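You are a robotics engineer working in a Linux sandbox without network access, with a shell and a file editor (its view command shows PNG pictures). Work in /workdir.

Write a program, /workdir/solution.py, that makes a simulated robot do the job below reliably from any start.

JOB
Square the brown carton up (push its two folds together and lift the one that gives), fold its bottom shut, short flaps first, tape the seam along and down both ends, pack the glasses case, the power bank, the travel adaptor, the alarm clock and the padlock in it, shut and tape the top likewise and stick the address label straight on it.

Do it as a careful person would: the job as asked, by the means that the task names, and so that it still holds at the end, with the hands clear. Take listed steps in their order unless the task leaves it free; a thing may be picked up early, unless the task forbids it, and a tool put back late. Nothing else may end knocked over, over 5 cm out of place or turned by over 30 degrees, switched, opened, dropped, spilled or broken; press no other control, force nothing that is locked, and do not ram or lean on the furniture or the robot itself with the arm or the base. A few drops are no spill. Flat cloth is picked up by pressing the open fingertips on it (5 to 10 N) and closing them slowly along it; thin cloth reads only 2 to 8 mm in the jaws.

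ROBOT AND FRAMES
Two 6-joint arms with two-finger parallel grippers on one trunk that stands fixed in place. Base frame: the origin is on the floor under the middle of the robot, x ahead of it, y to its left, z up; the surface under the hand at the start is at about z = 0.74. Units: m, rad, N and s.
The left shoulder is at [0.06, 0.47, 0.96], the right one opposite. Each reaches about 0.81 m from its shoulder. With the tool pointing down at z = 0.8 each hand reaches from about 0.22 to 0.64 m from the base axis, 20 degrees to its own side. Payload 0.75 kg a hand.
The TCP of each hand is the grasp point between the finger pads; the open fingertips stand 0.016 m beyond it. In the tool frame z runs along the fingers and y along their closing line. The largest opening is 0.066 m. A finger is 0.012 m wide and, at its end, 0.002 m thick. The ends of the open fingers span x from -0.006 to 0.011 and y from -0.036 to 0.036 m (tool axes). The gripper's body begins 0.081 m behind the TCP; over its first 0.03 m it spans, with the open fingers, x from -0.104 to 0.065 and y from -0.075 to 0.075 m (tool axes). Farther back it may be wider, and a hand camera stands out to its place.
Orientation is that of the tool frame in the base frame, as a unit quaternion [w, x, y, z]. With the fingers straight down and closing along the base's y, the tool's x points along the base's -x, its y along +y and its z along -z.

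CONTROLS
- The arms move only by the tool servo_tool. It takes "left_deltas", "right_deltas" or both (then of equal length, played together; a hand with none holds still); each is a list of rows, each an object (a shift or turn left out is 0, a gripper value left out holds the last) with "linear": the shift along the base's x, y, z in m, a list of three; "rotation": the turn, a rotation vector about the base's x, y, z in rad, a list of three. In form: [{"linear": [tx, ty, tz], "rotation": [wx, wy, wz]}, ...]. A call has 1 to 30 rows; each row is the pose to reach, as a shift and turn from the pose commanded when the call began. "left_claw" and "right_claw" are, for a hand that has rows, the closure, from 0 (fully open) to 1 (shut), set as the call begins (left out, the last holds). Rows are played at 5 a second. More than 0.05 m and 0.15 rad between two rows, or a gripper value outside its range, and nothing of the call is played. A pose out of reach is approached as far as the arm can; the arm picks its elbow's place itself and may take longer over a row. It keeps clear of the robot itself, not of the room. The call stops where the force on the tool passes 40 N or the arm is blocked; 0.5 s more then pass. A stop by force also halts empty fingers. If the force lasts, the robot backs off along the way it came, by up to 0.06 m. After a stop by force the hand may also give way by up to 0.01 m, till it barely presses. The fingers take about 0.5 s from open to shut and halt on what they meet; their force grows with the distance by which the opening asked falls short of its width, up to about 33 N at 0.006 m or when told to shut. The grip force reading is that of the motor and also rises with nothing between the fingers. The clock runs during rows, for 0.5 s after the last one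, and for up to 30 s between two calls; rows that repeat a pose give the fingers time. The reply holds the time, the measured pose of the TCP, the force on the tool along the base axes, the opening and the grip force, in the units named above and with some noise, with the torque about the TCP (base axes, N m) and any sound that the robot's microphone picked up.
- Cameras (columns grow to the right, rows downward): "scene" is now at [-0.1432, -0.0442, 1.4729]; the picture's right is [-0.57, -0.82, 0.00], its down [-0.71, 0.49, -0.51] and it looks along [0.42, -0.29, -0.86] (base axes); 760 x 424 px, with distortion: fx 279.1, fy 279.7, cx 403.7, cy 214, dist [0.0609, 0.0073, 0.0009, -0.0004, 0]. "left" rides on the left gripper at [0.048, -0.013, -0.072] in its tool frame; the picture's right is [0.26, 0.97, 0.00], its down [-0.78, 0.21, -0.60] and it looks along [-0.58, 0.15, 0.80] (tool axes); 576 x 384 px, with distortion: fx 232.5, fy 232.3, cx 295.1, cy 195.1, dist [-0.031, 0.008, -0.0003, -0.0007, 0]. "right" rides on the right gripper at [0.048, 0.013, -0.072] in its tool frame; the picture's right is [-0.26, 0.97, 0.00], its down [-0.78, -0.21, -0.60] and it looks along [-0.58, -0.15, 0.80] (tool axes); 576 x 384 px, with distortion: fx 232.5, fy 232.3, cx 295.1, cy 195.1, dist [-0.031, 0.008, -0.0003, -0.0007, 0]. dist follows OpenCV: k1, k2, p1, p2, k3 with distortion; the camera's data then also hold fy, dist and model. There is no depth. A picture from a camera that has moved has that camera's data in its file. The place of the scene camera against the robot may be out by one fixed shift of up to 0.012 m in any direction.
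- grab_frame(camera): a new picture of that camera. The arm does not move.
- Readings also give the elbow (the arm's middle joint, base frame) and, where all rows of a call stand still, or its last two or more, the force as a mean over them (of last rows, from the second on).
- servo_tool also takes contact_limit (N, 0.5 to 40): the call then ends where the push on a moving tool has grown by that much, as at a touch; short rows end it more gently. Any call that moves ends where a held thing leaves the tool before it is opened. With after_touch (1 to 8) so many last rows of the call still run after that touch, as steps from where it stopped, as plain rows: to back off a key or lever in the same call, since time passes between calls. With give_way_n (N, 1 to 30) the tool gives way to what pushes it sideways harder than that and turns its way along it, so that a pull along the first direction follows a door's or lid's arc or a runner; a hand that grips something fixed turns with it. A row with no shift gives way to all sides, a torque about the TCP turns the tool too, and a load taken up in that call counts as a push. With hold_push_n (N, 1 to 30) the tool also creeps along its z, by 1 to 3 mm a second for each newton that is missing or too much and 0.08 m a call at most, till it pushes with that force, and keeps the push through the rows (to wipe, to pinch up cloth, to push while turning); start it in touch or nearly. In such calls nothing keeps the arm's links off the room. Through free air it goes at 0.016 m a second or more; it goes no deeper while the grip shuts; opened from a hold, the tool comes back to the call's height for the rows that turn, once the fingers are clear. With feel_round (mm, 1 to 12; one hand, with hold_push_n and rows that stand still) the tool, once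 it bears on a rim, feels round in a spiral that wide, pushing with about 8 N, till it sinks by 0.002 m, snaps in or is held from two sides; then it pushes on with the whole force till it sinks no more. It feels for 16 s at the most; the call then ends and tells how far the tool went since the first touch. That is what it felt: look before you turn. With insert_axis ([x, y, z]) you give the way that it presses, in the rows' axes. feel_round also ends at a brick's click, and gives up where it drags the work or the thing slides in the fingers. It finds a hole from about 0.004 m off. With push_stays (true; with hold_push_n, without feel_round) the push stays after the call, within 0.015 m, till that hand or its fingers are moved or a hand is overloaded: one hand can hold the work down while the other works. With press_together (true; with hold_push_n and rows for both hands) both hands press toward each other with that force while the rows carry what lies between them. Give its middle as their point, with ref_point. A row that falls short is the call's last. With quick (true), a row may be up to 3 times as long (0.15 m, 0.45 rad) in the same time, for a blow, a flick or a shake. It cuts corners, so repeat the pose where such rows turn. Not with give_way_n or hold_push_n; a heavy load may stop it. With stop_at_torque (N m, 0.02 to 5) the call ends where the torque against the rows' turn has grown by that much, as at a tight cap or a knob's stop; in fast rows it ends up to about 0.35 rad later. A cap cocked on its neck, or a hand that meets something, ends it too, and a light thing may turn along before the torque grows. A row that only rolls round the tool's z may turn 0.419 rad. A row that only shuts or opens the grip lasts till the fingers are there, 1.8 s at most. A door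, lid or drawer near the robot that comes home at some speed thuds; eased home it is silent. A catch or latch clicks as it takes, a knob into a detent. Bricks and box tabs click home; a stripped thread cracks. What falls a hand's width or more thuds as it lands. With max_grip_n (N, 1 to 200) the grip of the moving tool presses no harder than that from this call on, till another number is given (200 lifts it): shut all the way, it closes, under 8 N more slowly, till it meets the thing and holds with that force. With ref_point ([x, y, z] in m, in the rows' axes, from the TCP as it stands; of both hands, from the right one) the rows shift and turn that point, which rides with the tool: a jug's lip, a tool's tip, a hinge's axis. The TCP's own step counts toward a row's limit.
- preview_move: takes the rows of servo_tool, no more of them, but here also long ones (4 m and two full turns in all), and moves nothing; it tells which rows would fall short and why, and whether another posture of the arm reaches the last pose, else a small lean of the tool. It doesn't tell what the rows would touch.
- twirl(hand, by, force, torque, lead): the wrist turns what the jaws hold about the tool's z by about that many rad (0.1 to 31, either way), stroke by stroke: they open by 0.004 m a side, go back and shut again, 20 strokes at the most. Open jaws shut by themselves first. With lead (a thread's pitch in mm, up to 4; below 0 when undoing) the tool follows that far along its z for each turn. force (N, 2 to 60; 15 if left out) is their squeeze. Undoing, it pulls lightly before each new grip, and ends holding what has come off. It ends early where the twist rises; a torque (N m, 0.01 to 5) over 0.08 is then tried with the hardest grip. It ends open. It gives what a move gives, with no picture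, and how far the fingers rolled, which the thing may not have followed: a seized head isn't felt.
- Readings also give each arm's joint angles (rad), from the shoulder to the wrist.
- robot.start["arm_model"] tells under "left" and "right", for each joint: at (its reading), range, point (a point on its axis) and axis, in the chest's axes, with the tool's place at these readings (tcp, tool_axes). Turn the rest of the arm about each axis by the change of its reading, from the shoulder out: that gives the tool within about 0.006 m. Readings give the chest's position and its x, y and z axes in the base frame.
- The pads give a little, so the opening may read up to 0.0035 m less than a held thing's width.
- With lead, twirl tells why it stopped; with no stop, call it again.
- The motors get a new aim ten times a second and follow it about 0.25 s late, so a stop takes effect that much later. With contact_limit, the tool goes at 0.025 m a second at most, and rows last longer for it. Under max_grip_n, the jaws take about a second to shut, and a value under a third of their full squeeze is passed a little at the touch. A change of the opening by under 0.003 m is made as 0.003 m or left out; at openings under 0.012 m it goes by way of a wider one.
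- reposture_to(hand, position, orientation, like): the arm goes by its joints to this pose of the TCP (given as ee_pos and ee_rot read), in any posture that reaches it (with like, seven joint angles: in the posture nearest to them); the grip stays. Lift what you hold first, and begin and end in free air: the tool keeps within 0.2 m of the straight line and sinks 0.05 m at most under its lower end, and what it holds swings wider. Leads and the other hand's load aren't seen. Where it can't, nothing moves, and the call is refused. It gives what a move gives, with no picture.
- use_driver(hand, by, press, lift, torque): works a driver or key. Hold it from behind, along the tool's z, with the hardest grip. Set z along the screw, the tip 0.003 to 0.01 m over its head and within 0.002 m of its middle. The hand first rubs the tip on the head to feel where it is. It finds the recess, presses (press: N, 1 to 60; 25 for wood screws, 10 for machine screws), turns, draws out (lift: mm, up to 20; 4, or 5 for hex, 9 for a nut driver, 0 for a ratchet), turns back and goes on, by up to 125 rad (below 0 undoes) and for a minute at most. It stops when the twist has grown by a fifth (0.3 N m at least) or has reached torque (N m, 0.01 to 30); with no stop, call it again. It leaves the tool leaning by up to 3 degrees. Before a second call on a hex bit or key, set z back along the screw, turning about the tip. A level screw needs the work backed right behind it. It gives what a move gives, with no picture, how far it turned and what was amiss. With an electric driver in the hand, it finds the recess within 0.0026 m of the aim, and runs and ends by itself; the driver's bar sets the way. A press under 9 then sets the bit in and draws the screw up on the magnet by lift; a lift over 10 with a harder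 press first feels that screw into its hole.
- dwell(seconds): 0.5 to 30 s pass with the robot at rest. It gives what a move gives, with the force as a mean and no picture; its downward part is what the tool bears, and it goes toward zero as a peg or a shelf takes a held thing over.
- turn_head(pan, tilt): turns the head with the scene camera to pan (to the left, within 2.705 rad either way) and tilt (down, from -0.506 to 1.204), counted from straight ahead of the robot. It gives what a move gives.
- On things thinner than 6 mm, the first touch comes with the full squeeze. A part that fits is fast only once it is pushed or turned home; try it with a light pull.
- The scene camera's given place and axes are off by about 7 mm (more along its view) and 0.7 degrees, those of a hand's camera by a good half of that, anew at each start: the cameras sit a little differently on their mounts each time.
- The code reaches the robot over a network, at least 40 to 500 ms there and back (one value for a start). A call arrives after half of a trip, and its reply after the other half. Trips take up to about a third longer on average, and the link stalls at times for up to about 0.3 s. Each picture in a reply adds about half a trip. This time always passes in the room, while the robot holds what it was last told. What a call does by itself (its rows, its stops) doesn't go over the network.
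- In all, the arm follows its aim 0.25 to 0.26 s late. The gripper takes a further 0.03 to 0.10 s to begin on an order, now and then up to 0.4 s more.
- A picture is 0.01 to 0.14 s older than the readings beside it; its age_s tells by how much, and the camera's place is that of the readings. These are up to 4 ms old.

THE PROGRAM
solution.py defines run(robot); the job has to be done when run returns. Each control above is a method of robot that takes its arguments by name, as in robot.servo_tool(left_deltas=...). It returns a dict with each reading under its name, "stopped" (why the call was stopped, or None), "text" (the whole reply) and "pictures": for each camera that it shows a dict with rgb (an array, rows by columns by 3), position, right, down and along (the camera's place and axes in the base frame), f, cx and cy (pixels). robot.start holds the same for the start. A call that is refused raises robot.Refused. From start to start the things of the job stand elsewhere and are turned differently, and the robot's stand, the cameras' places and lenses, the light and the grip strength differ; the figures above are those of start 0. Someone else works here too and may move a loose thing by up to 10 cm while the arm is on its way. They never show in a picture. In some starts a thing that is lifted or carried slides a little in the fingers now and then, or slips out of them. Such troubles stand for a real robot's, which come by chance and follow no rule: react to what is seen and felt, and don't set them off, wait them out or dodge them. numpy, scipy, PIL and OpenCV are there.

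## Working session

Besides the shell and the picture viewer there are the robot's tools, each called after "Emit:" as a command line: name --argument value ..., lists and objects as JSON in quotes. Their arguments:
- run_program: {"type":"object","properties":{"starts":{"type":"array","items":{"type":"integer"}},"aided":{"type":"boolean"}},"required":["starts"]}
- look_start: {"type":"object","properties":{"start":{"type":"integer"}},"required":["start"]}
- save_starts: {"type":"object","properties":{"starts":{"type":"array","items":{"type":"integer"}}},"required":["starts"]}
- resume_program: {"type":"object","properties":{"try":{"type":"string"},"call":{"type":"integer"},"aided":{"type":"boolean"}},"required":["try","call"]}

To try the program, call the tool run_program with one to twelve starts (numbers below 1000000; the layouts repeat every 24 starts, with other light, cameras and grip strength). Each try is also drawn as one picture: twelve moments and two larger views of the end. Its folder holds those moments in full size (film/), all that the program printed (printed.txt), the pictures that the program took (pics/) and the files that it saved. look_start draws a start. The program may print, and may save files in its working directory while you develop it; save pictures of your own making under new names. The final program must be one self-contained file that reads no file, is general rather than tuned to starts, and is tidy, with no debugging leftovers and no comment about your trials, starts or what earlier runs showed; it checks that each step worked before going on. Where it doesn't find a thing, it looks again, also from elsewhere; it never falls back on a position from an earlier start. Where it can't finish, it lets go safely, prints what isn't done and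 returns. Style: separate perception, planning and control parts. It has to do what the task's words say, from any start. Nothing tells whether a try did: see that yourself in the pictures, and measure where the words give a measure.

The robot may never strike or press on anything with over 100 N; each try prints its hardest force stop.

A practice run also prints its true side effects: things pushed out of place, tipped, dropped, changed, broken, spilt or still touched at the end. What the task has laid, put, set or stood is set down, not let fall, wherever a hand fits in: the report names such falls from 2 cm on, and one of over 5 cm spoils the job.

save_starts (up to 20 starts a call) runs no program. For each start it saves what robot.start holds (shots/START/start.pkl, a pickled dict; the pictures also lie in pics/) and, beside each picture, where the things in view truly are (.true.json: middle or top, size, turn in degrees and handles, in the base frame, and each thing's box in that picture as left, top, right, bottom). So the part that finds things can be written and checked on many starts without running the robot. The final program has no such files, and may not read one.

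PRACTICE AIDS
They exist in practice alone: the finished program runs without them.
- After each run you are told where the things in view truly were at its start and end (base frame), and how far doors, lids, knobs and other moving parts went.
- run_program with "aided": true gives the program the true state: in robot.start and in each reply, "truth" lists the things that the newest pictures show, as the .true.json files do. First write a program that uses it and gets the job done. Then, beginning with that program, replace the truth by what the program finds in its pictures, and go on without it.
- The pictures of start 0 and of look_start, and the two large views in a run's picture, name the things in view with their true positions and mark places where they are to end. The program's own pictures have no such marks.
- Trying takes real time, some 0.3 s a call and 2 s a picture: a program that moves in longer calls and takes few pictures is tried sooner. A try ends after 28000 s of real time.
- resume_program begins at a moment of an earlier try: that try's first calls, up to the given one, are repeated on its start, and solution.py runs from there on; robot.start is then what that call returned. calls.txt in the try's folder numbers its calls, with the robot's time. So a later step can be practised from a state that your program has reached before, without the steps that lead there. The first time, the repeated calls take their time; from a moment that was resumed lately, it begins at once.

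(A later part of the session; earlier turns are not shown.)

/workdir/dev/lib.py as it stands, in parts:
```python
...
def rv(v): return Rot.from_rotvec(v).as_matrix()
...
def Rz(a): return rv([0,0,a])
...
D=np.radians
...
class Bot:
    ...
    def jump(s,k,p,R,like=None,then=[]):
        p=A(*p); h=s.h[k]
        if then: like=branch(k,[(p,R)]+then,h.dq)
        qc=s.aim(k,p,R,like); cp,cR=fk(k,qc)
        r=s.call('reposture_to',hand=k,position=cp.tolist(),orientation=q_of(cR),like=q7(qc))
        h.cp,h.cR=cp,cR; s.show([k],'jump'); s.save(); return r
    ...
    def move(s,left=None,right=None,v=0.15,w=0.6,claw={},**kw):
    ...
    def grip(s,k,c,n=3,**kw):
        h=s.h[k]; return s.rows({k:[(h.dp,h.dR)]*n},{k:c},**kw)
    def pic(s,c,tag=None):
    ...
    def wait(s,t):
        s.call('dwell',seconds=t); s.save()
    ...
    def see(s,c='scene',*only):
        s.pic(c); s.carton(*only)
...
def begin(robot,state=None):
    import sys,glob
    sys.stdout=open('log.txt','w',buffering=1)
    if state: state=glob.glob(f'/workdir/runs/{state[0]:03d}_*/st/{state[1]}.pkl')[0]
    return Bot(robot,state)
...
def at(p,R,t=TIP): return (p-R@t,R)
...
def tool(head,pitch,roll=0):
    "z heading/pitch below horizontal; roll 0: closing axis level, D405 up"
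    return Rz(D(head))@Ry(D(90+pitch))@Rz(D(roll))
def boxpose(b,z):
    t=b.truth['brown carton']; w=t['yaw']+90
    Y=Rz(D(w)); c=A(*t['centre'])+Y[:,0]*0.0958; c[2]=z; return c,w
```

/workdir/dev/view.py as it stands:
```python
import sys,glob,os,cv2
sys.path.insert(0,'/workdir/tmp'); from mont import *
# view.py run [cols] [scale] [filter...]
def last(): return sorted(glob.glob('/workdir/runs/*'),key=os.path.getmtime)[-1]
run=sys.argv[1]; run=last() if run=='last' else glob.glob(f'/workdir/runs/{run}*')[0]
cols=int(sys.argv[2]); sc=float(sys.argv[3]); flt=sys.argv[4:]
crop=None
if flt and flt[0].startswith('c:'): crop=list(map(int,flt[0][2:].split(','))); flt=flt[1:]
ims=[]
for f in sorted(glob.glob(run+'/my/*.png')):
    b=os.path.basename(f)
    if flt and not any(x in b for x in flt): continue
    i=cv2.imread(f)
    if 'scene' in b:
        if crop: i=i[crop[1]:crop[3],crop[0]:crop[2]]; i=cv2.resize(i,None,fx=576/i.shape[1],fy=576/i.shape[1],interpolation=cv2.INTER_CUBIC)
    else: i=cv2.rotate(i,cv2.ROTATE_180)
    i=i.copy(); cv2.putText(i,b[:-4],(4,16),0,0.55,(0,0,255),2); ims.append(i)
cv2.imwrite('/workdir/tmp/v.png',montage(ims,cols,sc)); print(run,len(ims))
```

View /workdir/tmp/v.png

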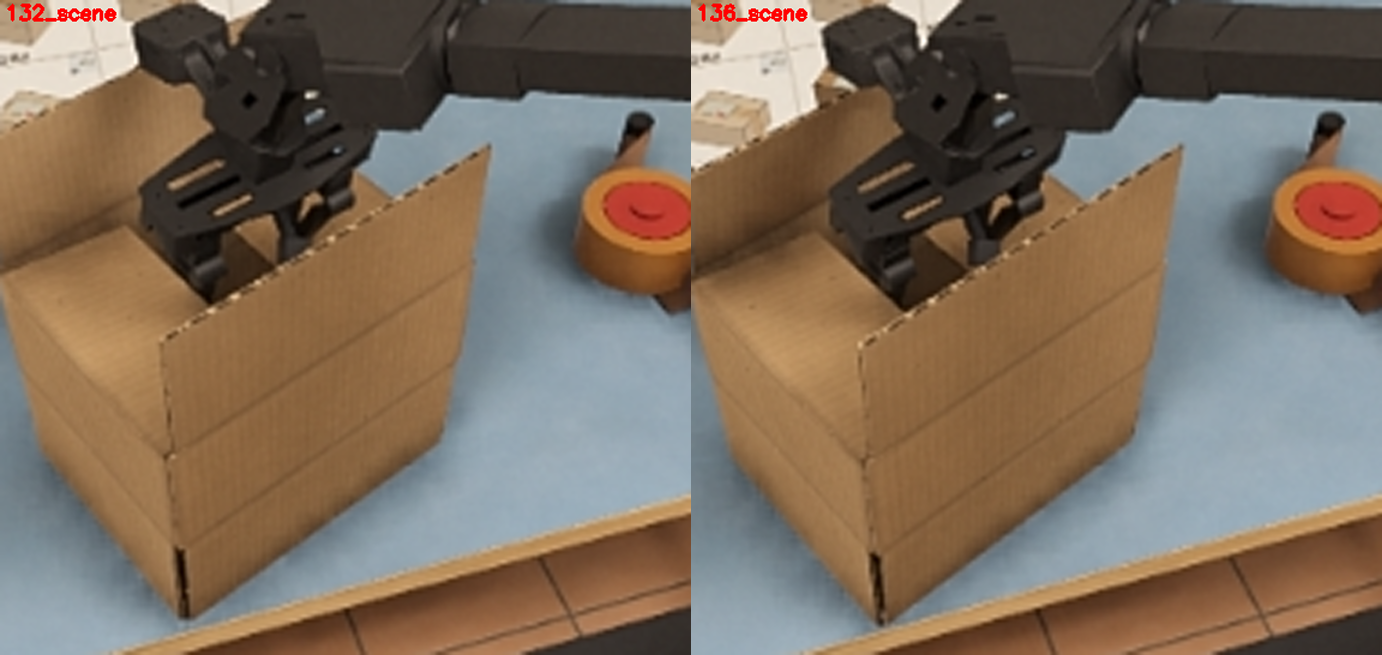

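```bash
cd /workdir; cp solution.py dev/exp_flap1.py; cat > solution.py <<'E'
import sys; sys.path.insert(0,'/workdir/dev')
from lib import *
def run(robot):
    b=begin(robot,(39,136)); HL,HR=b.h['left'],b.h['right']
    b.see(); c,w=boxpose(b,0.934); Y=Rz(D(w)); W=Y[:,0]; U=Y[:,1]; print(c,w)
    def lf(sg,a,r,out): a=D(a); return c+W*sg*0.0945+r*(-sg*np.sin(a)*W+np.cos(a)*Z)+(0.0035+out)*(sg*np.cos(a)*W+np.sin(a)*Z)
    def nf(sg,a): a=D(a); return -(sg*np.cos(a)*W+np.sin(a)*Z)
    def FL(a,out=0): return at(lf(1,a,0.075,out+0.004)+U*0.1,Y@tool(-108,np.interp(a,(0,90),(22,45)),0))
    for a in (25,37,50):
        HL.F=nf(1,a)*5-Z*1.5; b.move(left=FL(a),right=(None,None),v=0.03); b.see()
    HR.F=Z*0; b.move(right=[(HR.dp+Z*0.05,None),(HR.dp+Z*0.15-W*0.03,None)],v=0.06); b.see()
    for a in (65,80,92):
        HL.F=nf(1,a)*6; b.move(left=FL(a),v=0.04); b.see()
    HL.F=-Z*14; b.grip('left',0.85,4); b.see()
    def FR(a,out=0): return at(lf(-1,a,0.075,out+0.003)-U*0.02,Y@tool(0,np.interp(a,(0,90),(25,60)),0))
    p,R=FR(0,0.03); b.move(right=[(HR.dp-W*0.12,None),(p+Z*0.05,R),(p,R)]); b.move(right=FR(0),v=0.04); b.see()
    for a in (15,30,50,70,92):
        HR.F=nf(-1,a)*5-Z*1.5; b.move(right=FR(a),v=0.04); b.see()
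E
BOX="dict(centre=[0.352,-0.205,0.886],yaw=-66)" dev/dry 2>&1 | tail -4
```

```text
dry ok
```

Emit:
resume_program --try "039_start14" --call 136 --aided true

```text
start 14: the program ran to its end; ended at 229 s after 30 calls; force stops 1, the hardest at 40 N; side effects: post carton back is still touched; post carton front bottom is still touched; picture: runs/040_start14/film.png
truly, at the start (base frame, m): brown carton middle [0.497, -0.145, 0.742], turned -90.0 degrees; glasses case middle [0.437, 0.213, 0.757], turned -2.0 degrees; brown carton inside top [0.455, -0.145, 0.841], turned -90.0 degrees; power bank middle [0.427, 0.128, 0.751], turned 3.0 degrees; travel adaptor middle [0.559, 0.03, 0.759], turned -88.0 degrees; alarm clock middle [0.487, 0.043, 0.752], turned -95.0 degrees; padlock middle [0.41, 0.307, 0.749], turned -45.0 degrees; address label middle [0.63, 0.168, 0.815], turned -90.0 degrees; brown carton left bottom flap middle [0.403, -0.117, 0.749], turned to 0.0 degrees (shut 90.0, open 0.0); brown carton front bottom flap middle [0.399, -0.145, 0.742], turned to 0.0 degrees (shut 90.0, open 0.0); label feeder middle [0.648, 0.168, 0.777], turned -90.0 degrees; brown carton left wall middle [0.497, -0.117, 0.749], turned to 2.0 degrees (shut 90.0, open 0.0); brown carton back bottom flap middle [0.399, -0.34, 0.752], turned to 0.0 degrees (shut 90.0, open 0.0); brown carton right bottom flap middle [0.403, -0.368, 0.745], turned to -0.0 degrees (shut 90.0, open 0.0)
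truly, at the end (base frame, m): brown carton middle [0.427, -0.276, 0.886], turned -29.0 degrees; glasses case middle [0.437, 0.213, 0.757], turned -2.0 degrees; power bank middle [0.427, 0.129, 0.751], turned 3.0 degrees; travel adaptor middle [0.592, 0.328, 0.759], turned -90.0 degrees; alarm clock middle [0.5, 0.343, 0.752], turned -95.0 degrees; padlock middle [0.41, 0.307, 0.749], turned -45.0 degrees; address label middle [0.63, 0.168, 0.815], turned -90.0 degrees; brown carton left bottom flap middle [0.401, -0.147, 0.957], turned to 57.3 degrees (shut 90.0, open 0.0); brown carton front bottom flap middle [0.429, -0.273, 0.984], turned to 3.7 degrees (shut 90.0, open 0.0); brown carton back wall middle [0.524, -0.102, 0.886], turned to 90.0 degrees (shut 90.0, open 0.0); brown carton back bottom flap middle [0.523, -0.104, 0.984], turned to 2.2 degrees (shut 90.0, open 0.0); brown carton left wall middle [0.365, -0.127, 0.886], turned to 90.0 degrees (shut 90.0, open 0.0); brown carton right bottom flap middle [0.55, -0.23, 0.957], turned to 58.3 degrees (shut 90.0, open 0.0); brown carton back top flap middle [0.522, -0.106, 0.789], turned to 5.3 degrees (shut 90.0, open 0.0); brown carton left top flap middle [0.365, -0.127, 0.793], turned to -0.0 degrees (shut 90.0, open 0.0); brown carton right wall middle [0.587, -0.25, 0.886], turned to 90.0 degrees (shut 90.0, open 0.0)
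truly, parts that move: brown carton left bottom flap turns from 90 (shut) to 0 (open) degrees: 0 at the start, 0 to 97.5 on the way, 57.3 at the end; brown carton front bottom flap turns from 90 (shut) to 0 (open) degrees: 0 at the start, -0.7 to 3.8 on the way, 3.7 at the end; brown carton left wall turns from 90 (shut) to 0 (open) degrees: 2 at the start, 2 to 90 on the way, 90 at the end; brown carton back bottom flap turns from 90 (shut) to 0 (open) degrees: 0 at the start, 0 to 15.1 on the way, 2.2 at the end; brown carton right bottom flap turns from 90 (shut) to 0 (open) degrees: -0 at the start, -0 to 97.8 on the way, 58.3 at the end; brown carton right wall turns from 90 (shut) to 0 (open) degrees: 89.7 at the start, 87.9 to 90 on the way, 90 at the end; brown carton left top flap turns from 90 (shut) to 0 (open) degrees: -0 at the start, -0 to -0 on the way, -0 at the end; brown carton right top flap turns from 90 (shut) to 0 (open) degrees: 0.2 at the start, 0.2 to 0.2 on the way, 0.2 at the end
```

```bash
cd /workdir; dev/log 32 ' T |STOP' | cut -c1-170; python3 dev/view.py last 5 0.52 c:250,40,650,360
```

```text
/workdir/runs/040_start14/
 T back=92 backB=13.9 frontB=-0.7 frontT=2.8 left=88 leftB=96.6 right=88 rightB=97.4 | carton [0.352, -0.205, 0.886] yaw -66.0 tilt 90
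 T back=92 backB=10.4 backT=-1.2 frontB=-0.7 left=88 leftB=97.2 right=88 rightB=97.5 | carton [0.347, -0.223, 0.886] yaw -59.0 tilt 90
 T back=92 backB=12.1 backT=-1.2 frontB=-0.7 left=88 leftB=97.4 right=88 rightB=97.6 | carton [0.346, -0.226, 0.886] yaw -58.0 tilt 90
 T back=92 backB=15.1 backT=-2.5 frontB=-0.7 left=88 leftB=97.5 right=88 rightB=97.8 | carton [0.344, -0.228, 0.886] yaw -58.0 tilt 90
 T back=90.7 backB=3 backT=-1.6 frontB=-0.7 left=89.3 leftB=57.4 right=89.3 rightB=62.1 | carton [0.351, -0.276, 0.886] yaw -45.0 tilt 90
 T back=90.9 backB=2.4 backT=-1.6 frontB=-0.7 left=89.1 leftB=57.3 right=89.1 rightB=59.3 | carton [0.347, -0.285, 0.886] yaw -43.0 tilt 90
 T back=91 backB=2.3 backT=-1.4 frontB=-0.7 left=89 leftB=57.3 right=89 rightB=59.3 | carton [0.347, -0.286, 0.886] yaw -43.0 tilt 90
 T back=91 backB=2.3 backT=-1.4 frontB=-0.7 left=89 leftB=57.3 right=89 rightB=59.3 | carton [0.347, -0.286, 0.886] yaw -43.0 tilt 90
 T back=91 backB=2.3 backT=-1.4 frontB=-0.7 left=89 leftB=57.3 right=89 rightB=59.3 | carton [0.347, -0.286, 0.886] yaw -43.0 tilt 90
 T back=90 backB=2.3 backT=11 frontB=3.8 left=90 leftB=57.4 right=90 rightB=58.3 | carton [0.37, -0.275, 0.886] yaw -41.0 tilt 90
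 T back=90 backB=2.3 backT=13.1 frontB=3.8 left=90 leftB=57.4 right=90 rightB=58.4 | carton [0.393, -0.276, 0.885] yaw -36.0 tilt 90
 T back=90 backB=2.3 backT=14.6 frontB=3.8 left=90 leftB=57.4 right=90 rightB=58.3 | carton [0.407, -0.276, 0.886] yaw -33.0 tilt 91
 T back=90 backB=2.2 backT=4.8 frontB=3.7 left=90 leftB=57.3 right=90 rightB=58.3 | carton [0.406, -0.285, 0.886] yaw -31.0 tilt 90
 T back=90 backB=2.2 backT=11.7 frontB=3.8 left=90 leftB=57.3 right=90 rightB=58.3 | carton [0.42, -0.276, 0.885] yaw -30.0 tilt 90
[165 t=228.5] r p=[0.423 -0.188 1.013] err=[-2.3 6.3 59.7] rerr=[2.2 -11.3 5.5] f=[7.3 5.3 4.5] op=0.066 g=0.1 STOP stopped in row 3 (right hand): the force on the tool p
 T back=90 backB=2.2 backT=5.3 frontB=3.7 left=90 leftB=57.3 right=90 rightB=58.3 | carton [0.427, -0.276, 0.886] yaw -29.0 tilt 90
/workdir/runs/040_start14 15
```

View /workdir/tmp/v.png

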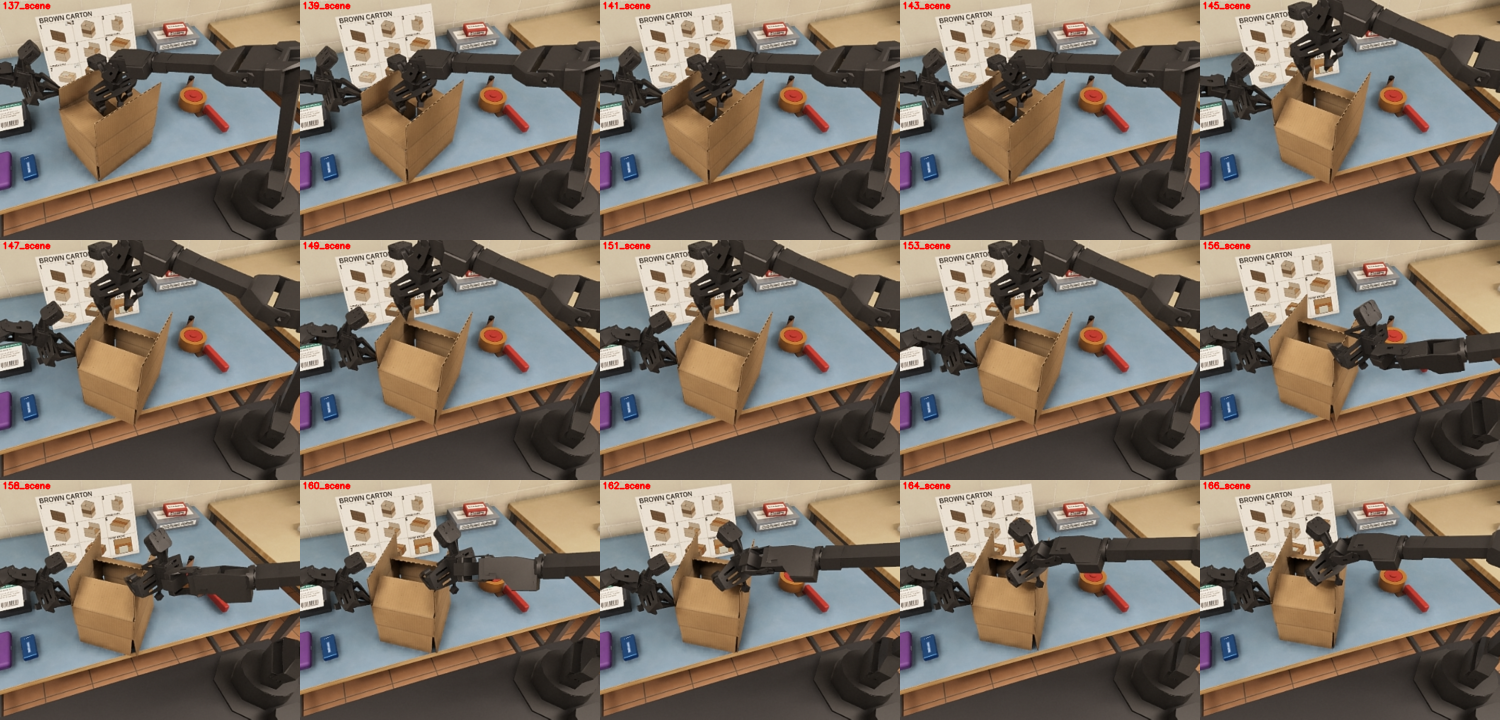

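```bash
cd /workdir
cat > solution.py <<'E'
import sys; sys.path.insert(0,'/workdir/dev')
from lib import *
def run(robot):
    b=begin(robot,(39,129)); HL,HR=b.h['left'],b.h['right']
    b.see(); c,w=boxpose(b,0.934); Y=Rz(D(w)); W=Y[:,0]; U=Y[:,1]; print(c,w)
    def lf(sg,a,r,out): a=D(a); return c+W*sg*0.0945+r*(-sg*np.sin(a)*W+np.cos(a)*Z)+(0.0035+out)*(sg*np.cos(a)*W+np.sin(a)*Z)
    def nf(sg,a): a=D(a); return -(sg*np.cos(a)*W+np.sin(a)*Z)
    def FL(a,u=0.10): return at(lf(1,a,0.08,-0.0017)+U*u,rv(-U*D(a))@Y@tool(-90,15,0))
    b.jump('left',*FL(0,0.17),then=[FL(0),FL(75)]); b.move(left=FL(0,0.15),claw={'left':0.4}); b.pic('left'); b.move(left=FL(0),v=0.05)
    b.grip('left',1,6,max_grip_n=15); b.see()
    def FF(a): return nf(1,a)*6+(np.sin(D(a))*W-np.cos(D(a))*Z)*8*np.cos(D(a))
    for a in (10,22,35,48):
        HL.F=FF(a); b.move(left=FL(a),right=(None,None),v=0.02); b.see()
    HR.F=Z*0; b.move(right=[(HR.dp+Z*0.05,None),(HR.dp+Z*0.15-W*0.03,None)],v=0.06); b.see()
E
BOX="dict(centre=[0.355,-0.204,0.886],yaw=-67)" dev/dry 2>&1 | tail -4
```

```text
dry ok
```

Emit:
resume_program --try "039_start14" --call 129 --aided true

```text
start 14: the program ran to its end; ended at 209 s after 17 calls; force stops 0; side effects: post carton back bottom is still touched; picture: runs/041_start14/film.png
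truly, at the start (base frame, m): brown carton middle [0.497, -0.145, 0.742], turned -90.0 degrees; glasses case middle [0.437, 0.213, 0.757], turned -2.0 degrees; brown carton inside top [0.455, -0.145, 0.841], turned -90.0 degrees; power bank middle [0.427, 0.128, 0.751], turned 3.0 degrees; travel adaptor middle [0.559, 0.03, 0.759], turned -88.0 degrees; alarm clock middle [0.487, 0.043, 0.752], turned -95.0 degrees; padlock middle [0.41, 0.307, 0.749], turned -45.0 degrees; address label middle [0.63, 0.168, 0.815], turned -90.0 degrees; brown carton left bottom flap middle [0.403, -0.117, 0.749], turned to 0.0 degrees (shut 90.0, open 0.0); brown carton front bottom flap middle [0.399, -0.145, 0.742], turned to 0.0 degrees (shut 90.0, open 0.0); label feeder middle [0.648, 0.168, 0.777], turned -90.0 degrees; brown carton left wall middle [0.497, -0.117, 0.749], turned to 2.0 degrees (shut 90.0, open 0.0); brown carton back bottom flap middle [0.399, -0.34, 0.752], turned to 0.0 degrees (shut 90.0, open 0.0); brown carton right bottom flap middle [0.403, -0.368, 0.745], turned to -0.0 degrees (shut 90.0, open 0.0)
truly, at the end (base frame, m): brown carton middle [0.354, -0.204, 0.886], turned -67.0 degrees; glasses case middle [0.437, 0.213, 0.757], turned -2.0 degrees; brown carton inside top [0.445, -0.165, 0.929], turned -67.0 degrees; power bank middle [0.427, 0.129, 0.751], turned 3.0 degrees; travel adaptor middle [0.592, 0.328, 0.759], turned -90.0 degrees; alarm clock middle [0.5, 0.343, 0.752], turned -95.0 degrees; padlock middle [0.41, 0.307, 0.749], turned -45.0 degrees; address label middle [0.63, 0.168, 0.815], turned -90.0 degrees; brown carton left bottom flap middle [0.415, -0.097, 0.934], turned to 86.0 degrees (shut 90.0, open 0.0); brown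 carton left wall middle [0.397, -0.051, 0.886], turned to 88.0 degrees (shut 90.0, open 0.0); brown carton front bottom flap middle [0.354, -0.205, 0.984], turned to -0.7 degrees (shut 90.0, open 0.0); brown carton back bottom flap middle [0.505, -0.147, 0.966], turned to 50.0 degrees (shut 90.0, open 0.0); brown carton back wall middle [0.539, -0.132, 0.886], turned to 92.0 degrees (shut 90.0, open 0.0); brown carton right bottom flap middle [0.479, -0.239, 0.932], turned to 89.0 degrees (shut 90.0, open 0.0); brown carton left top flap middle [0.397, -0.051, 0.793], turned to -0.0 degrees (shut 90.0, open 0.0); brown carton right wall middle [0.497, -0.285, 0.886], turned to 88.0 degrees (shut 90.0, open 0.0)
truly, parts that move: brown carton left bottom flap turns from 90 (shut) to 0 (open) degrees: 0 at the start, 0 to 96.9 on the way, 86 at the end; brown carton front bottom flap turns from 90 (shut) to 0 (open) degrees: 0 at the start, -0.7 to 0.3 on the way, -0.7 at the end; brown carton left wall turns from 90 (shut) to 0 (open) degrees: 2 at the start, 2 to 89.7 on the way, 88 at the end; brown carton back bottom flap turns from 90 (shut) to 0 (open) degrees: 0 at the start, 0 to 50 on the way, 50 at the end; brown carton right bottom flap turns from 90 (shut) to 0 (open) degrees: -0 at the start, -0 to 97.8 on the way, 89 at the end; brown carton right wall turns from 90 (shut) to 0 (open) degrees: 89.7 at the start, 87.9 to 89.7 on the way, 88 at the end; brown carton left top flap turns from 90 (shut) to 0 (open) degrees: -0 at the start, -0 to -0 on the way, -0 at the end; brown carton right top flap turns from 90 (shut) to 0 (open) degrees: 0.2 at the start, 0.2 to 0.2 on the way, 0.2 at the end
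```

```bash
cd /workdir; dev/log 32 ' T |STOP| l p' | cut -c1-170; python3 dev/view.py last 4 0.6 c:250,40,650,360
```

```text
/workdir/runs/041_start14/
 T back=92 frontB=-0.7 frontT=2.1 left=88 leftB=96 right=88 rightB=96.6 | carton [0.355, -0.204, 0.886] yaw -67.0 tilt 90
[131 t=189.2] jump l p=[0.46 0.04 1.021] err=[0.2 -0.7 -0.4] rerr=[0. 0.1 -0.1] f=[9.3 -8.6 -4.1] op=0.0099 g=0.2
[132 t=190.2] l p=[0.466 0.024 1.023] err=[-1.5 1.1 1.4] rerr=[-0.1 0. -0.1] f=[-8.8 7.1 -0.1] op=0.04 g=0.1
[134 t=192.5] l p=[0.485 -0.023 1.024] err=[-1.8 0.8 2.6] rerr=[-0.1 -0.1 -0.] f=[-8.7 8.7 0.] op=0.04 g=0.0
[135 t=195.7] l p=[0.49 -0.021 1.025] err=[3. 3. 3.3] rerr=[0.4 -0.7 0.2] f=[-6.7 7.3 1.4] op=0.0031 g=12.8
 T back=92 backB=1.4 frontB=-0.7 frontT=2 left=88 leftB=96.5 right=88 rightB=97.3 | carton [0.354, -0.204, 0.886] yaw -67.0 tilt 90
[137 t=197.8] l p=[0.478 -0.026 1.023] err=[4.5 3.3 2.3] rerr=[-0. -0.4 0.1] f=[9.9 -2.4 3.3] op=0.0031 g=13.0
 T back=92 backB=10.2 frontB=-0.7 frontT=2.1 left=88 leftB=96.6 right=88 rightB=97.4 | carton [0.354, -0.204, 0.886] yaw -67.0 tilt 90
[139 t=200.2] l p=[0.461 -0.033 1.018] err=[4.4 3.2 1.9] rerr=[-0. -0.3 0.6] f=[8.4 -6.6 3.4] op=0.0031 g=12.5
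 T back=92 backB=21.8 frontB=-0.7 frontT=2.2 left=88 leftB=96.8 right=88 rightB=97.6 | carton [0.354, -0.204, 0.886] yaw -67.0 tilt 90
[141 t=202.5] l p=[0.443 -0.039 1.008] err=[2.6 4. 1.2] rerr=[0.3 -0.1 0.5] f=[7.3 -7.4 6.3] op=0.0031 g=12.7
 T back=91.8 backB=34.6 backT=-0.9 frontB=-0.7 frontT=2.6 left=88.2 leftB=96.9 right=88.2 rightB=97.8 | carton [0.354, -0.204, 0.886] yaw -67.0 tilt 90
[143 t=204.8] l p=[0.428 -0.047 0.993] err=[1.7 2.7 -1.2] rerr=[0.6 -0.3 0.4] f=[3.2 -3.2 9.5] op=0.0031 g=12.8
 T back=92 backB=49 backT=-0.8 frontB=-0.7 frontT=2.6 left=88 leftB=96.9 right=88 rightB=97.8 | carton [0.354, -0.204, 0.886] yaw -67.0 tilt 90
 T back=92 backB=49.9 backT=-0.7 frontB=-0.7 left=88 leftB=86 right=88 rightB=89 | carton [0.354, -0.204, 0.886] yaw -67.0 tilt 90
/workdir/runs/041_start14 8
```

View /workdir/tmp/v.png

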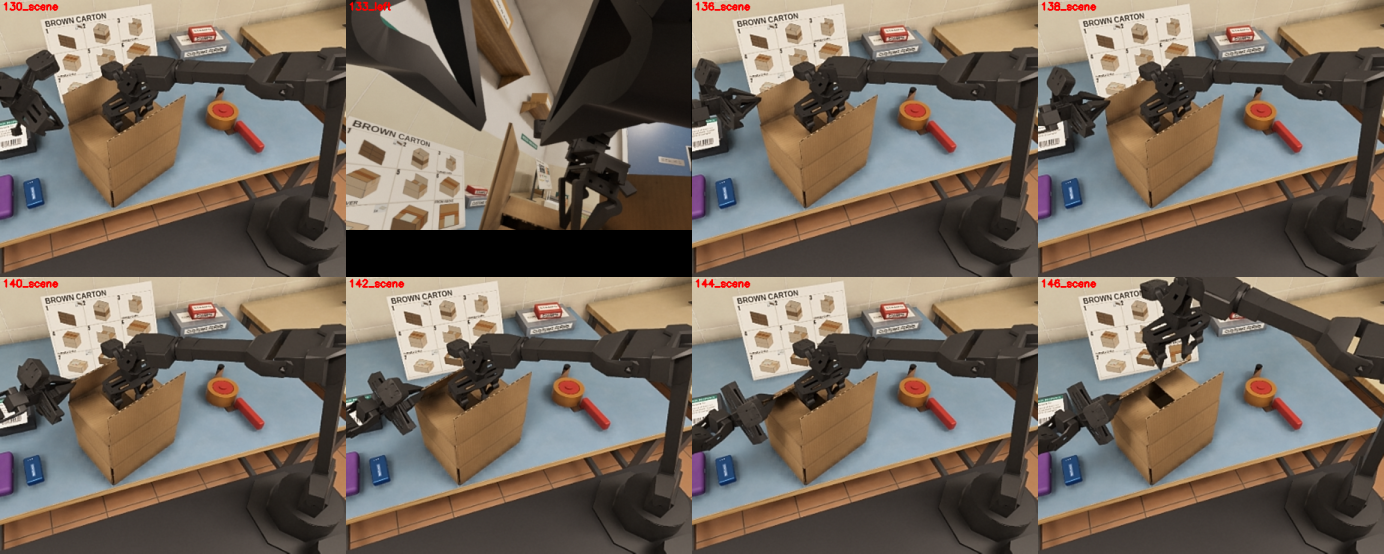

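```bash
cd /workdir; cp solution.py dev/exp_flap2.py
python3 - <<'E'
s=open('solution.py').read()
s=s[:s.index("    b.jump('left'")].replace('(39,129)','(41,146)')+'''    def FF(a): return nf(1,a)*6+(np.sin(D(a))*W-np.cos(D(a))*Z)*8*np.cos(D(a))
    def FR(a,out=0): return at(lf(-1,a,0.075,out+0.003)+U*0.03,Y@tool(0,np.interp(a,(0,90),(25,60)),0))
    HL.F=FF(74); b.move(left=[FL(60),FL(74)],v=0.03); b.see()
    p,R=FR(0,0.03); b.move(right=[(HR.dp-W*0.12,None),(p+Z*0.05,R),(p,R)]); b.move(right=FR(0),v=0.04); b.see()
    for a in (15,30,50,70,92):
        HR.F=nf(-1,a)*6.5+(-np.sin(D(a))*W-np.cos(D(a))*Z)*3*np.cos(D(a)); b.move(right=FR(a),v=0.04); b.see()
    HL.F=nf(1,74)*3; b.grip('left',0.8,3); HL.F=Z*0; b.move(left=[FL(55),FL(52,0.16)],v=0.04); b.see()
    def HS(a,out=0): return at(lf(1,a,0.0615,out+0.003)+U*0.095-W*0.0335,Y@tool(-90,45,0))
    p,R=HS(45,0.03); b.move(left=[(p+U*0.05+Z*0.02,R),(p,R)],claw={'left':0}); b.see()
    HL.F=-Z*4; b.move(left=[HS(45),HS(60),HS(75),HS(90)],v=0.04); b.see()
    HL.F=-Z*16; b.grip('left',0,4); HR.F=Z*0; b.move(right=(HR.dp+Z*0.1-W*0.05,None)); b.see(); b.pic('right')
'''
open('solution.py','w').write(s)
E
BOX="dict(centre=[0.355,-0.204,0.886],yaw=-67)" dev/dry 2>&1 | tail -4
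```

```text
joint jump call 165 left [ 0.93  0.28  1.82 -0.16 -0.16 -0.52] [ 0.92  0.25  1.75 -1.26 -0.05  0.71]
joint jump call 165 left [ 0.92  0.28  1.76 -1.26 -0.04  0.67] [ 0.91  0.26  1.68 -2.67 -0.15  2.21]
dry ok
```

```bash
cd /workdir; sed -i "s/b.move(left=\[(p+U\*0.05+Z\*0.02,R),(p,R)\],claw={'left':0}); b.see()/b.jump('left',p+U*0.05+Z*0.02,R,then=[HS(90)]); b.move(left=(p,R),claw={'left':0}); b.see()/" solution.py
BOX="dict(centre=[0.355,-0.204,0.886],yaw=-67)" dev/dry 2>&1 | tail -4
```

```text
dry ok
```

Emit:
resume_program --try "041_start14" --call 146 --aided true

```text
start 14: the program ran to its end; ended at 247 s after 28 calls; force stops 0; side effects: post carton front bottom is still touched; picture: runs/042_start14/film.png
truly, at the start (base frame, m): brown carton middle [0.497, -0.145, 0.742], turned -90.0 degrees; glasses case middle [0.437, 0.213, 0.757], turned -2.0 degrees; brown carton inside top [0.455, -0.145, 0.841], turned -90.0 degrees; power bank middle [0.427, 0.128, 0.751], turned 3.0 degrees; travel adaptor middle [0.559, 0.03, 0.759], turned -88.0 degrees; alarm clock middle [0.487, 0.043, 0.752], turned -95.0 degrees; padlock middle [0.41, 0.307, 0.749], turned -45.0 degrees; address label middle [0.63, 0.168, 0.815], turned -90.0 degrees; brown carton left bottom flap middle [0.403, -0.117, 0.749], turned to 0.0 degrees (shut 90.0, open 0.0); brown carton front bottom flap middle [0.399, -0.145, 0.742], turned to 0.0 degrees (shut 90.0, open 0.0); label feeder middle [0.648, 0.168, 0.777], turned -90.0 degrees; brown carton left wall middle [0.497, -0.117, 0.749], turned to 2.0 degrees (shut 90.0, open 0.0); brown carton back bottom flap middle [0.399, -0.34, 0.752], turned to 0.0 degrees (shut 90.0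, open 0.0); brown carton right bottom flap middle [0.403, -0.368, 0.745], turned to -0.0 degrees (shut 90.0, open 0.0)
truly, at the end (base frame, m): brown carton middle [0.432, -0.19, 0.886], turned -52.0 degrees; glasses case middle [0.437, 0.213, 0.757], turned -2.0 degrees; brown carton inside top [0.51, -0.13, 0.929], turned -52.0 degrees; power bank middle [0.427, 0.129, 0.751], turned 3.0 degrees; travel adaptor middle [0.592, 0.328, 0.759], turned -90.0 degrees; alarm clock middle [0.5, 0.343, 0.752], turned -95.0 degrees; padlock middle [0.41, 0.307, 0.749], turned -45.0 degrees; address label middle [0.63, 0.168, 0.815], turned -90.0 degrees; brown carton left bottom flap middle [0.463, -0.07, 0.932], turned to 88.5 degrees (shut 90.0, open 0.0); brown carton left wall middle [0.434, -0.03, 0.886], turned to 89.3 degrees (shut 90.0, open 0.0); brown carton front bottom flap middle [0.465, -0.165, 0.961], turned to 58.2 degrees (shut 90.0, open 0.0); brown carton back bottom flap middle [0.563, -0.092, 0.97], turned to 44.3 degrees (shut 90.0, open 0.0); brown carton left top flap middle [0.434, -0.03, 0.793], turned to -0.0 degrees (shut 90.0, open 0.0); brown carton right bottom flap middle [0.559, -0.192, 0.933], turned to 87.9 degrees (shut 90.0, open 0.0); brown carton back wall middle [0.59, -0.071, 0.886], turned to 90.7 degrees (shut 90.0, open 0.0); brown carton front top flap middle [0.432, -0.191, 0.789], turned to -0.2 degrees (shut 90.0, open 0.0)
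truly, parts that move: brown carton left bottom flap turns from 90 (shut) to 0 (open) degrees: 0 at the start, 0 to 97 on the way, 88.5 at the end; brown carton front bottom flap turns from 90 (shut) to 0 (open) degrees: 0 at the start, -0.7 to 62.4 on the way, 58.2 at the end; brown carton left wall turns from 90 (shut) to 0 (open) degrees: 2 at the start, 2 to 89.3 on the way, 89.3 at the end; brown carton back bottom flap turns from 90 (shut) to 0 (open) degrees: 0 at the start, 0 to 78.7 on the way, 44.3 at the end; brown carton right bottom flap turns from 90 (shut) to 0 (open) degrees: -0 at the start, -0 to 97.8 on the way, 87.9 at the end; brown carton back wall turns from 90 (shut) to 0 (open) degrees: 92 at the start, 90.7 to 92 on the way, 90.7 at the end; brown carton right wall turns from 90 (shut) to 0 (open) degrees: 88 at the start, 88 to 89.2 on the way, 89.2 at the end; brown carton front top flap turns from 90 (shut) to 0 (open) degrees: 2.1 at the start, -2.2 to 2.8 on the way, -0.2 at the end
```

```bash
cd /workdir; dev/log 32 ' T |STOP' | cut -c1-170; dev/log 3;  python3 dev/view.py last 5 0.5 c:250,40,650,360
```

```text
/workdir/runs/042_start14/
 T back=92 backB=49.5 backT=-0.6 frontB=-0.7 left=88 leftB=86 right=88 rightB=89 | carton [0.354, -0.204, 0.886] yaw -67.0 tilt 90
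 T back=92 backB=73.4 frontB=-0.7 frontT=1.8 left=88 leftB=88.4 rightB=89.4 | carton [0.356, -0.204, 0.886] yaw -67.0 tilt 90
 T back=92 backB=74.4 frontB=-0.7 frontT=1.9 left=88 leftB=88.5 rightB=89.5 | carton [0.355, -0.204, 0.887] yaw -67.0 tilt 90
 T back=92 backB=74.7 backT=2.1 frontB=8.5 frontT=1 left=88 leftB=88.5 rightB=89.5 | carton [0.36, -0.203, 0.887] yaw -66.0 tilt 90
 T back=92 backB=76.1 backT=5.6 frontB=13.2 frontT=1 left=88 leftB=88.6 rightB=89.5 | carton [0.372, -0.199, 0.894] yaw -65.0 tilt 91
 T back=92 backB=78.7 backT=10.7 frontB=14.7 frontT=1 left=88 leftB=88.8 rightB=89.5 | carton [0.412, -0.2, 0.907] yaw -55.0 tilt 94
 T back=92 backB=77.2 frontB=21.9 left=88 leftB=88.7 rightB=89.5 | carton [0.43, -0.19, 0.886] yaw -52.0 tilt 90
 T back=92 backB=77.4 frontB=62.4 frontT=1.3 left=88 leftB=89.2 rightB=89.5 | carton [0.428, -0.192, 0.886] yaw -51.0 tilt 90
 T back=90.8 backB=44.4 frontB=54.9 frontT=-2.2 left=89.2 leftB=88.5 right=89.2 rightB=88 | carton [0.434, -0.188, 0.886] yaw -52.0 tilt 90
 T back=90.8 backB=44.4 frontB=56.1 frontT=-1.8 left=89.2 leftB=88.5 rightB=88 | carton [0.434, -0.189, 0.886] yaw -52.0 tilt 90
 T back=90.7 backB=44.4 frontB=58 frontT=-1.2 left=89.3 leftB=88.5 rightB=87.9 | carton [0.433, -0.189, 0.886] yaw -52.0 tilt 90
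 T back=90.7 backB=44.3 frontB=58.6 left=89.3 leftB=88.5 rightB=87.9 | carton [0.432, -0.19, 0.886] yaw -52.0 tilt 90
/workdir/runs/042_start14/
[171 t=244.3] l p=[0.403 -0.071 0.959] err=[1.7 -0. 4.4] rerr=[-1.2 1.7 1.9] f=[-3.8 6.2 13.] op=0.066 g=0.1
[172 t=245.9] r p=[0.364 -0.169 1.052] err=[1.9 -1.1 -1.5] rerr=[-0. -0. 0.1] f=[0.8 0.7 -5.4] op=0.066 g=0.1
 T back=90.7 backB=44.3 frontB=58.6 left=89.3 leftB=88.5 rightB=87.9 | carton [0.432, -0.19, 0.886] yaw -52.0 tilt 90
/workdir/runs/042_start14 13
```

View /workdir/tmp/v.png

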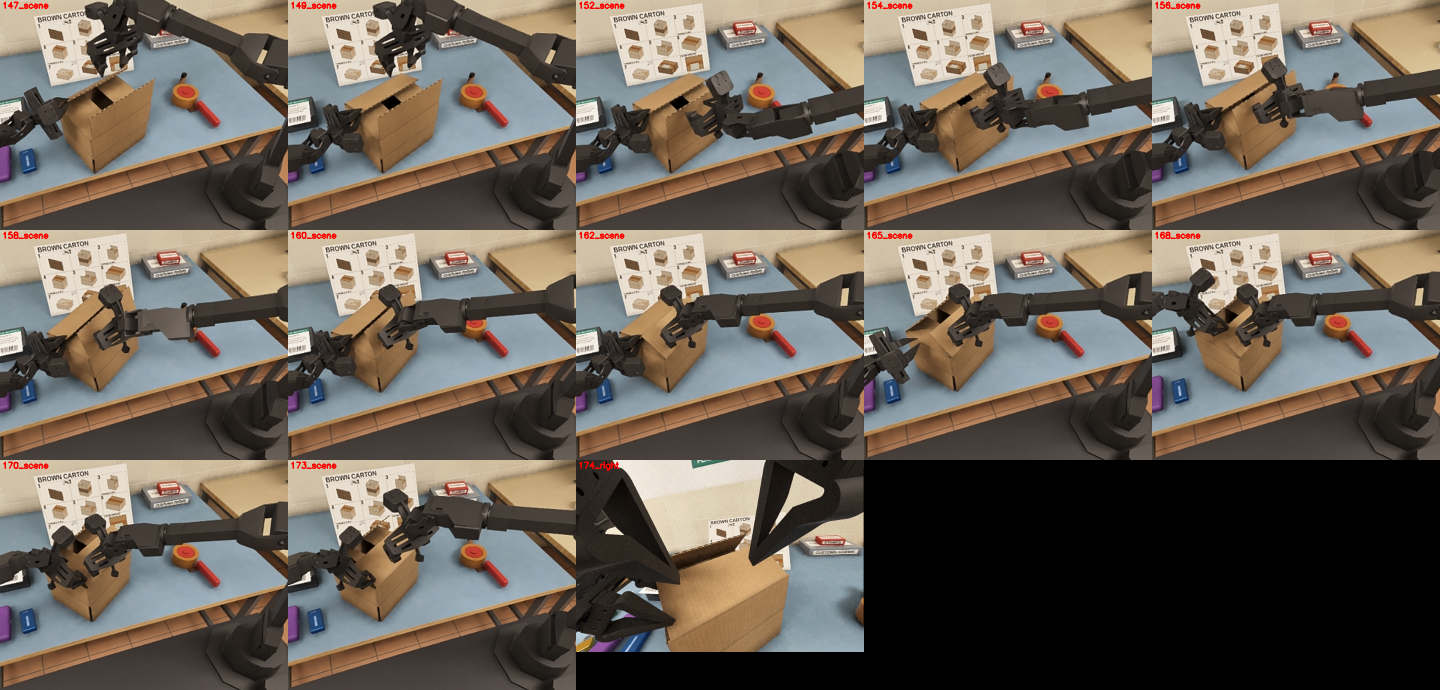

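```bash
cd /workdir; python3 - <<'E'
s=open('solution.py').read()
s=s[:s.index("    def FL(")]+'''    def FL(sg,a,u=0.10): return at(lf(sg,a,0.08,-0.0017)+U*u,rv(-U*sg*D(a))@Y@tool(-90,15,0))
    def FF(sg,a,t): return nf(sg,a)*6+(sg*np.sin(D(a))*W-np.cos(D(a))*Z)*t*np.cos(D(a))
    def release(sg):
        HL.F=nf(sg,78)*3; b.grip('left',0.75,3); HL.F=Z*0; b.move(left=[FL(sg,60),FL(sg,48),FL(sg,48,0.165)],v=0.05); b.see()
    HL.F=FF(1,78,8); b.move(left=[FL(1,64),FL(1,78)],v=0.03); b.jump('right',A(0.35,-0.5,1.1),DOWN); b.see(); b.wait(4); release(1)
    b.jump('left',*FL(-1,0,0.17),then=[FL(-1,0),FL(-1,40),FL(-1,78)]); b.move(left=FL(-1,0,0.15),claw={'left':0.4}); b.move(left=FL(-1,0),v=0.05)
    b.grip('left',1,6,max_grip_n=20); b.see()
    HL.F=-Z*12; b.grip('left',1,4)
    for a in (10,22,35,55,78):
        HL.F=FF(-1,a,13); b.move(left=FL(-1,a),v=0.03); b.see()
    b.wait(5); release(-1)
    c,w=boxpose(b,0.934); Y=Rz(D(w)); W=Y[:,0]; U=Y[:,1]; print(c,w)
    def HS(h): return at(c+Z*(0.006+h)+U*0.06,Y@tool(-90,45,0))
    p,R=HS(0.09); b.jump('left',p+U*0.03,R,then=[HS(0)]); b.move(left=(p,R),claw={'left':0}); b.pic('left')
    HL.F=-Z*8; b.move(left=HS(0.03),v=0.04); b.see(); HL.F=-Z*18; b.move(left=HS(0),v=0.03); b.see(); b.pic('left')
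'''
open('solution.py','w').write(s)
E
BOX="dict(centre=[0.355,-0.204,0.886],yaw=-67)" dev/dry 2>&1 | tail -4
```

```text
dry ok
```

Emit:
resume_program --try "041_start14" --call 146 --aided true

```text
start 14: the program ran to its end; ended at 267 s after 36 calls; force stops 0; side effects: post carton front bottom is still touched; picture: runs/043_start14/film.png
truly, at the start (base frame, m): brown carton middle [0.497, -0.145, 0.742], turned -90.0 degrees; glasses case middle [0.437, 0.213, 0.757], turned -2.0 degrees; brown carton inside top [0.455, -0.145, 0.841], turned -90.0 degrees; power bank middle [0.427, 0.128, 0.751], turned 3.0 degrees; travel adaptor middle [0.559, 0.03, 0.759], turned -88.0 degrees; alarm clock middle [0.487, 0.043, 0.752], turned -95.0 degrees; padlock middle [0.41, 0.307, 0.749], turned -45.0 degrees; address label middle [0.63, 0.168, 0.815], turned -90.0 degrees; brown carton left bottom flap middle [0.403, -0.117, 0.749], turned to 0.0 degrees (shut 90.0, open 0.0); brown carton front bottom flap middle [0.399, -0.145, 0.742], turned to 0.0 degrees (shut 90.0, open 0.0); label feeder middle [0.648, 0.168, 0.777], turned -90.0 degrees; brown carton left wall middle [0.497, -0.117, 0.749], turned to 2.0 degrees (shut 90.0, open 0.0); brown carton back bottom flap middle [0.399, -0.34, 0.752], turned to 0.0 degrees (shut 90.0, open 0.0); brown carton right bottom flap middle [0.403, -0.368, 0.745], turned to -0.0 degrees (shut 90.0, open 0.0)
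truly, at the end (base frame, m): brown carton middle [0.38, -0.197, 0.886], turned -71.0 degrees; glasses case middle [0.437, 0.213, 0.757], turned -2.0 degrees; power bank middle [0.427, 0.129, 0.751], turned 3.0 degrees; travel adaptor middle [0.592, 0.328, 0.759], turned -90.0 degrees; alarm clock middle [0.5, 0.343, 0.752], turned -95.0 degrees; padlock middle [0.41, 0.307, 0.749], turned -45.0 degrees; address label middle [0.63, 0.168, 0.815], turned -90.0 degrees; brown carton left bottom flap middle [0.449, -0.092, 0.932], turned to 88.3 degrees (shut 90.0, open 0.0); brown carton front bottom flap middle [0.421, -0.183, 0.959], turned to 60.9 degrees (shut 90.0, open 0.0); brown carton left wall middle [0.433, -0.045, 0.886], turned to 89.9 degrees (shut 90.0, open 0.0); brown carton back bottom flap middle [0.535, -0.144, 0.97], turned to 44.9 degrees (shut 90.0, open 0.0); brown carton right bottom flap middle [0.499, -0.238, 0.932], turned to 88.3 degrees (shut 90.0, open 0.0); brown carton back wall middle [0.568, -0.132, 0.886], turned to 90.1 degrees (shut 90.0, open 0.0); brown carton left top flap middle [0.433, -0.045, 0.793], turned to -0.0 degrees (shut 90.0, open 0.0); brown carton front top flap middle [0.377, -0.198, 0.789], turned to -4.0 degrees (shut 90.0, open 0.0); brown carton right wall middle [0.516, -0.285, 0.886], turned to 89.9 degrees (shut 90.0, open 0.0)
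truly, parts that move: brown carton left bottom flap turns from 90 (shut) to 0 (open) degrees: 0 at the start, 0 to 89.1 on the way, 88.3 at the end; brown carton front bottom flap turns from 90 (shut) to 0 (open) degrees: 0 at the start, -0.7 to 77.9 on the way, 60.9 at the end; brown carton left wall turns from 90 (shut) to 0 (open) degrees: 2 at the start, 2 to 90.2 on the way, 89.9 at the end; brown carton back bottom flap turns from 90 (shut) to 0 (open) degrees: 0 at the start, 0 to 78.4 on the way, 44.9 at the end; brown carton right bottom flap turns from 90 (shut) to 0 (open) degrees: -0 at the start, -0 to 89.5 on the way, 88.3 at the end; brown carton back wall turns from 90 (shut) to 0 (open) degrees: 92 at the start, 89.8 to 92 on the way, 90.1 at the end; brown carton left top flap turns from 90 (shut) to 0 (open) degrees: -0 at the start, -0 to -0 on the way, -0 at the end; brown carton right wall turns from 90 (shut) to 0 (open) degrees: 88 at the start, 88 to 90.1 on the way, 89.9 at the end
```

```bash
cd /workdir; dev/log 32 ' T |STOP' | cut -c1-170; dev/log 3;  python3 dev/view.py last 5 0.5 c:250,40,650,360
```

```text
/workdir/runs/043_start14/
 T back=92 backB=49.5 frontB=-0.7 left=88 leftB=86 right=88 rightB=89 | carton [0.354, -0.204, 0.886] yaw -67.0 tilt 90
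 T back=92 backB=77.7 frontB=-0.7 left=88 leftB=88.7 rightB=89.5 | carton [0.356, -0.204, 0.887] yaw -66.0 tilt 90
 T back=91.9 backB=43.1 frontB=-0.6 left=88.1 leftB=85.2 rightB=88.9 | carton [0.354, -0.208, 0.886] yaw -65.0 tilt 90
 T back=91.9 backB=42.6 frontB=0.5 frontT=1 left=88.1 leftB=85.1 rightB=88.9 | carton [0.357, -0.206, 0.886] yaw -66.0 tilt 90
 T back=91.3 backB=39.6 frontB=10.6 frontT=-2.3 left=88.7 leftB=85.3 rightB=88.3 | carton [0.363, -0.205, 0.886] yaw -66.0 tilt 90
 T back=90.7 backB=37.6 frontB=21.1 frontT=-1.4 left=89.3 leftB=85.7 rightB=87.5 | carton [0.361, -0.206, 0.887] yaw -67.0 tilt 90
 T back=90.2 backB=37.4 frontB=34.9 frontT=1.7 left=89.8 leftB=86.5 rightB=86.7 | carton [0.355, -0.208, 0.886] yaw -67.0 tilt 90
 T back=89.9 backB=37.4 frontB=55.3 frontT=5.2 left=90.1 leftB=87.8 rightB=88.1 | carton [0.348, -0.211, 0.886] yaw -67.0 tilt 90
 T back=89.9 backB=37.4 frontB=77.6 frontT=4.4 left=90.1 leftB=89.1 rightB=89.2 | carton [0.35, -0.211, 0.886] yaw -67.0 tilt 90
 T back=89.9 backB=37.4 frontB=42.4 frontT=1.5 left=90.1 leftB=86.9 rightB=87.2 | carton [0.353, -0.209, 0.886] yaw -67.0 tilt 90
 T back=90.1 backB=50.7 frontB=48.6 left=89.9 leftB=87.7 rightB=87.7 | carton [0.368, -0.201, 0.886] yaw -71.0 tilt 90
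 T back=90.1 backB=44.9 frontB=60.9 frontT=-4 left=89.9 leftB=88.3 rightB=88.3 | carton [0.38, -0.197, 0.886] yaw -71.0 tilt 90
/workdir/runs/043_start14/
 T back=90.1 backB=50.7 frontB=48.6 left=89.9 leftB=87.7 rightB=87.7 | carton [0.368, -0.201, 0.886] yaw -71.0 tilt 90
[180 t=266.0] l p=[0.404 -0.112 0.959] err=[-10.2 -3.8 5.4] rerr=[-0.3 1.6 -0.1] f=[3.3 -4.9 25.7] op=0.066 g=0.0
 T back=90.1 backB=44.9 frontB=60.9 frontT=-4 left=89.9 leftB=88.3 rightB=88.3 | carton [0.38, -0.197, 0.886] yaw -71.0 tilt 90
/workdir/runs/043_start14 14
```

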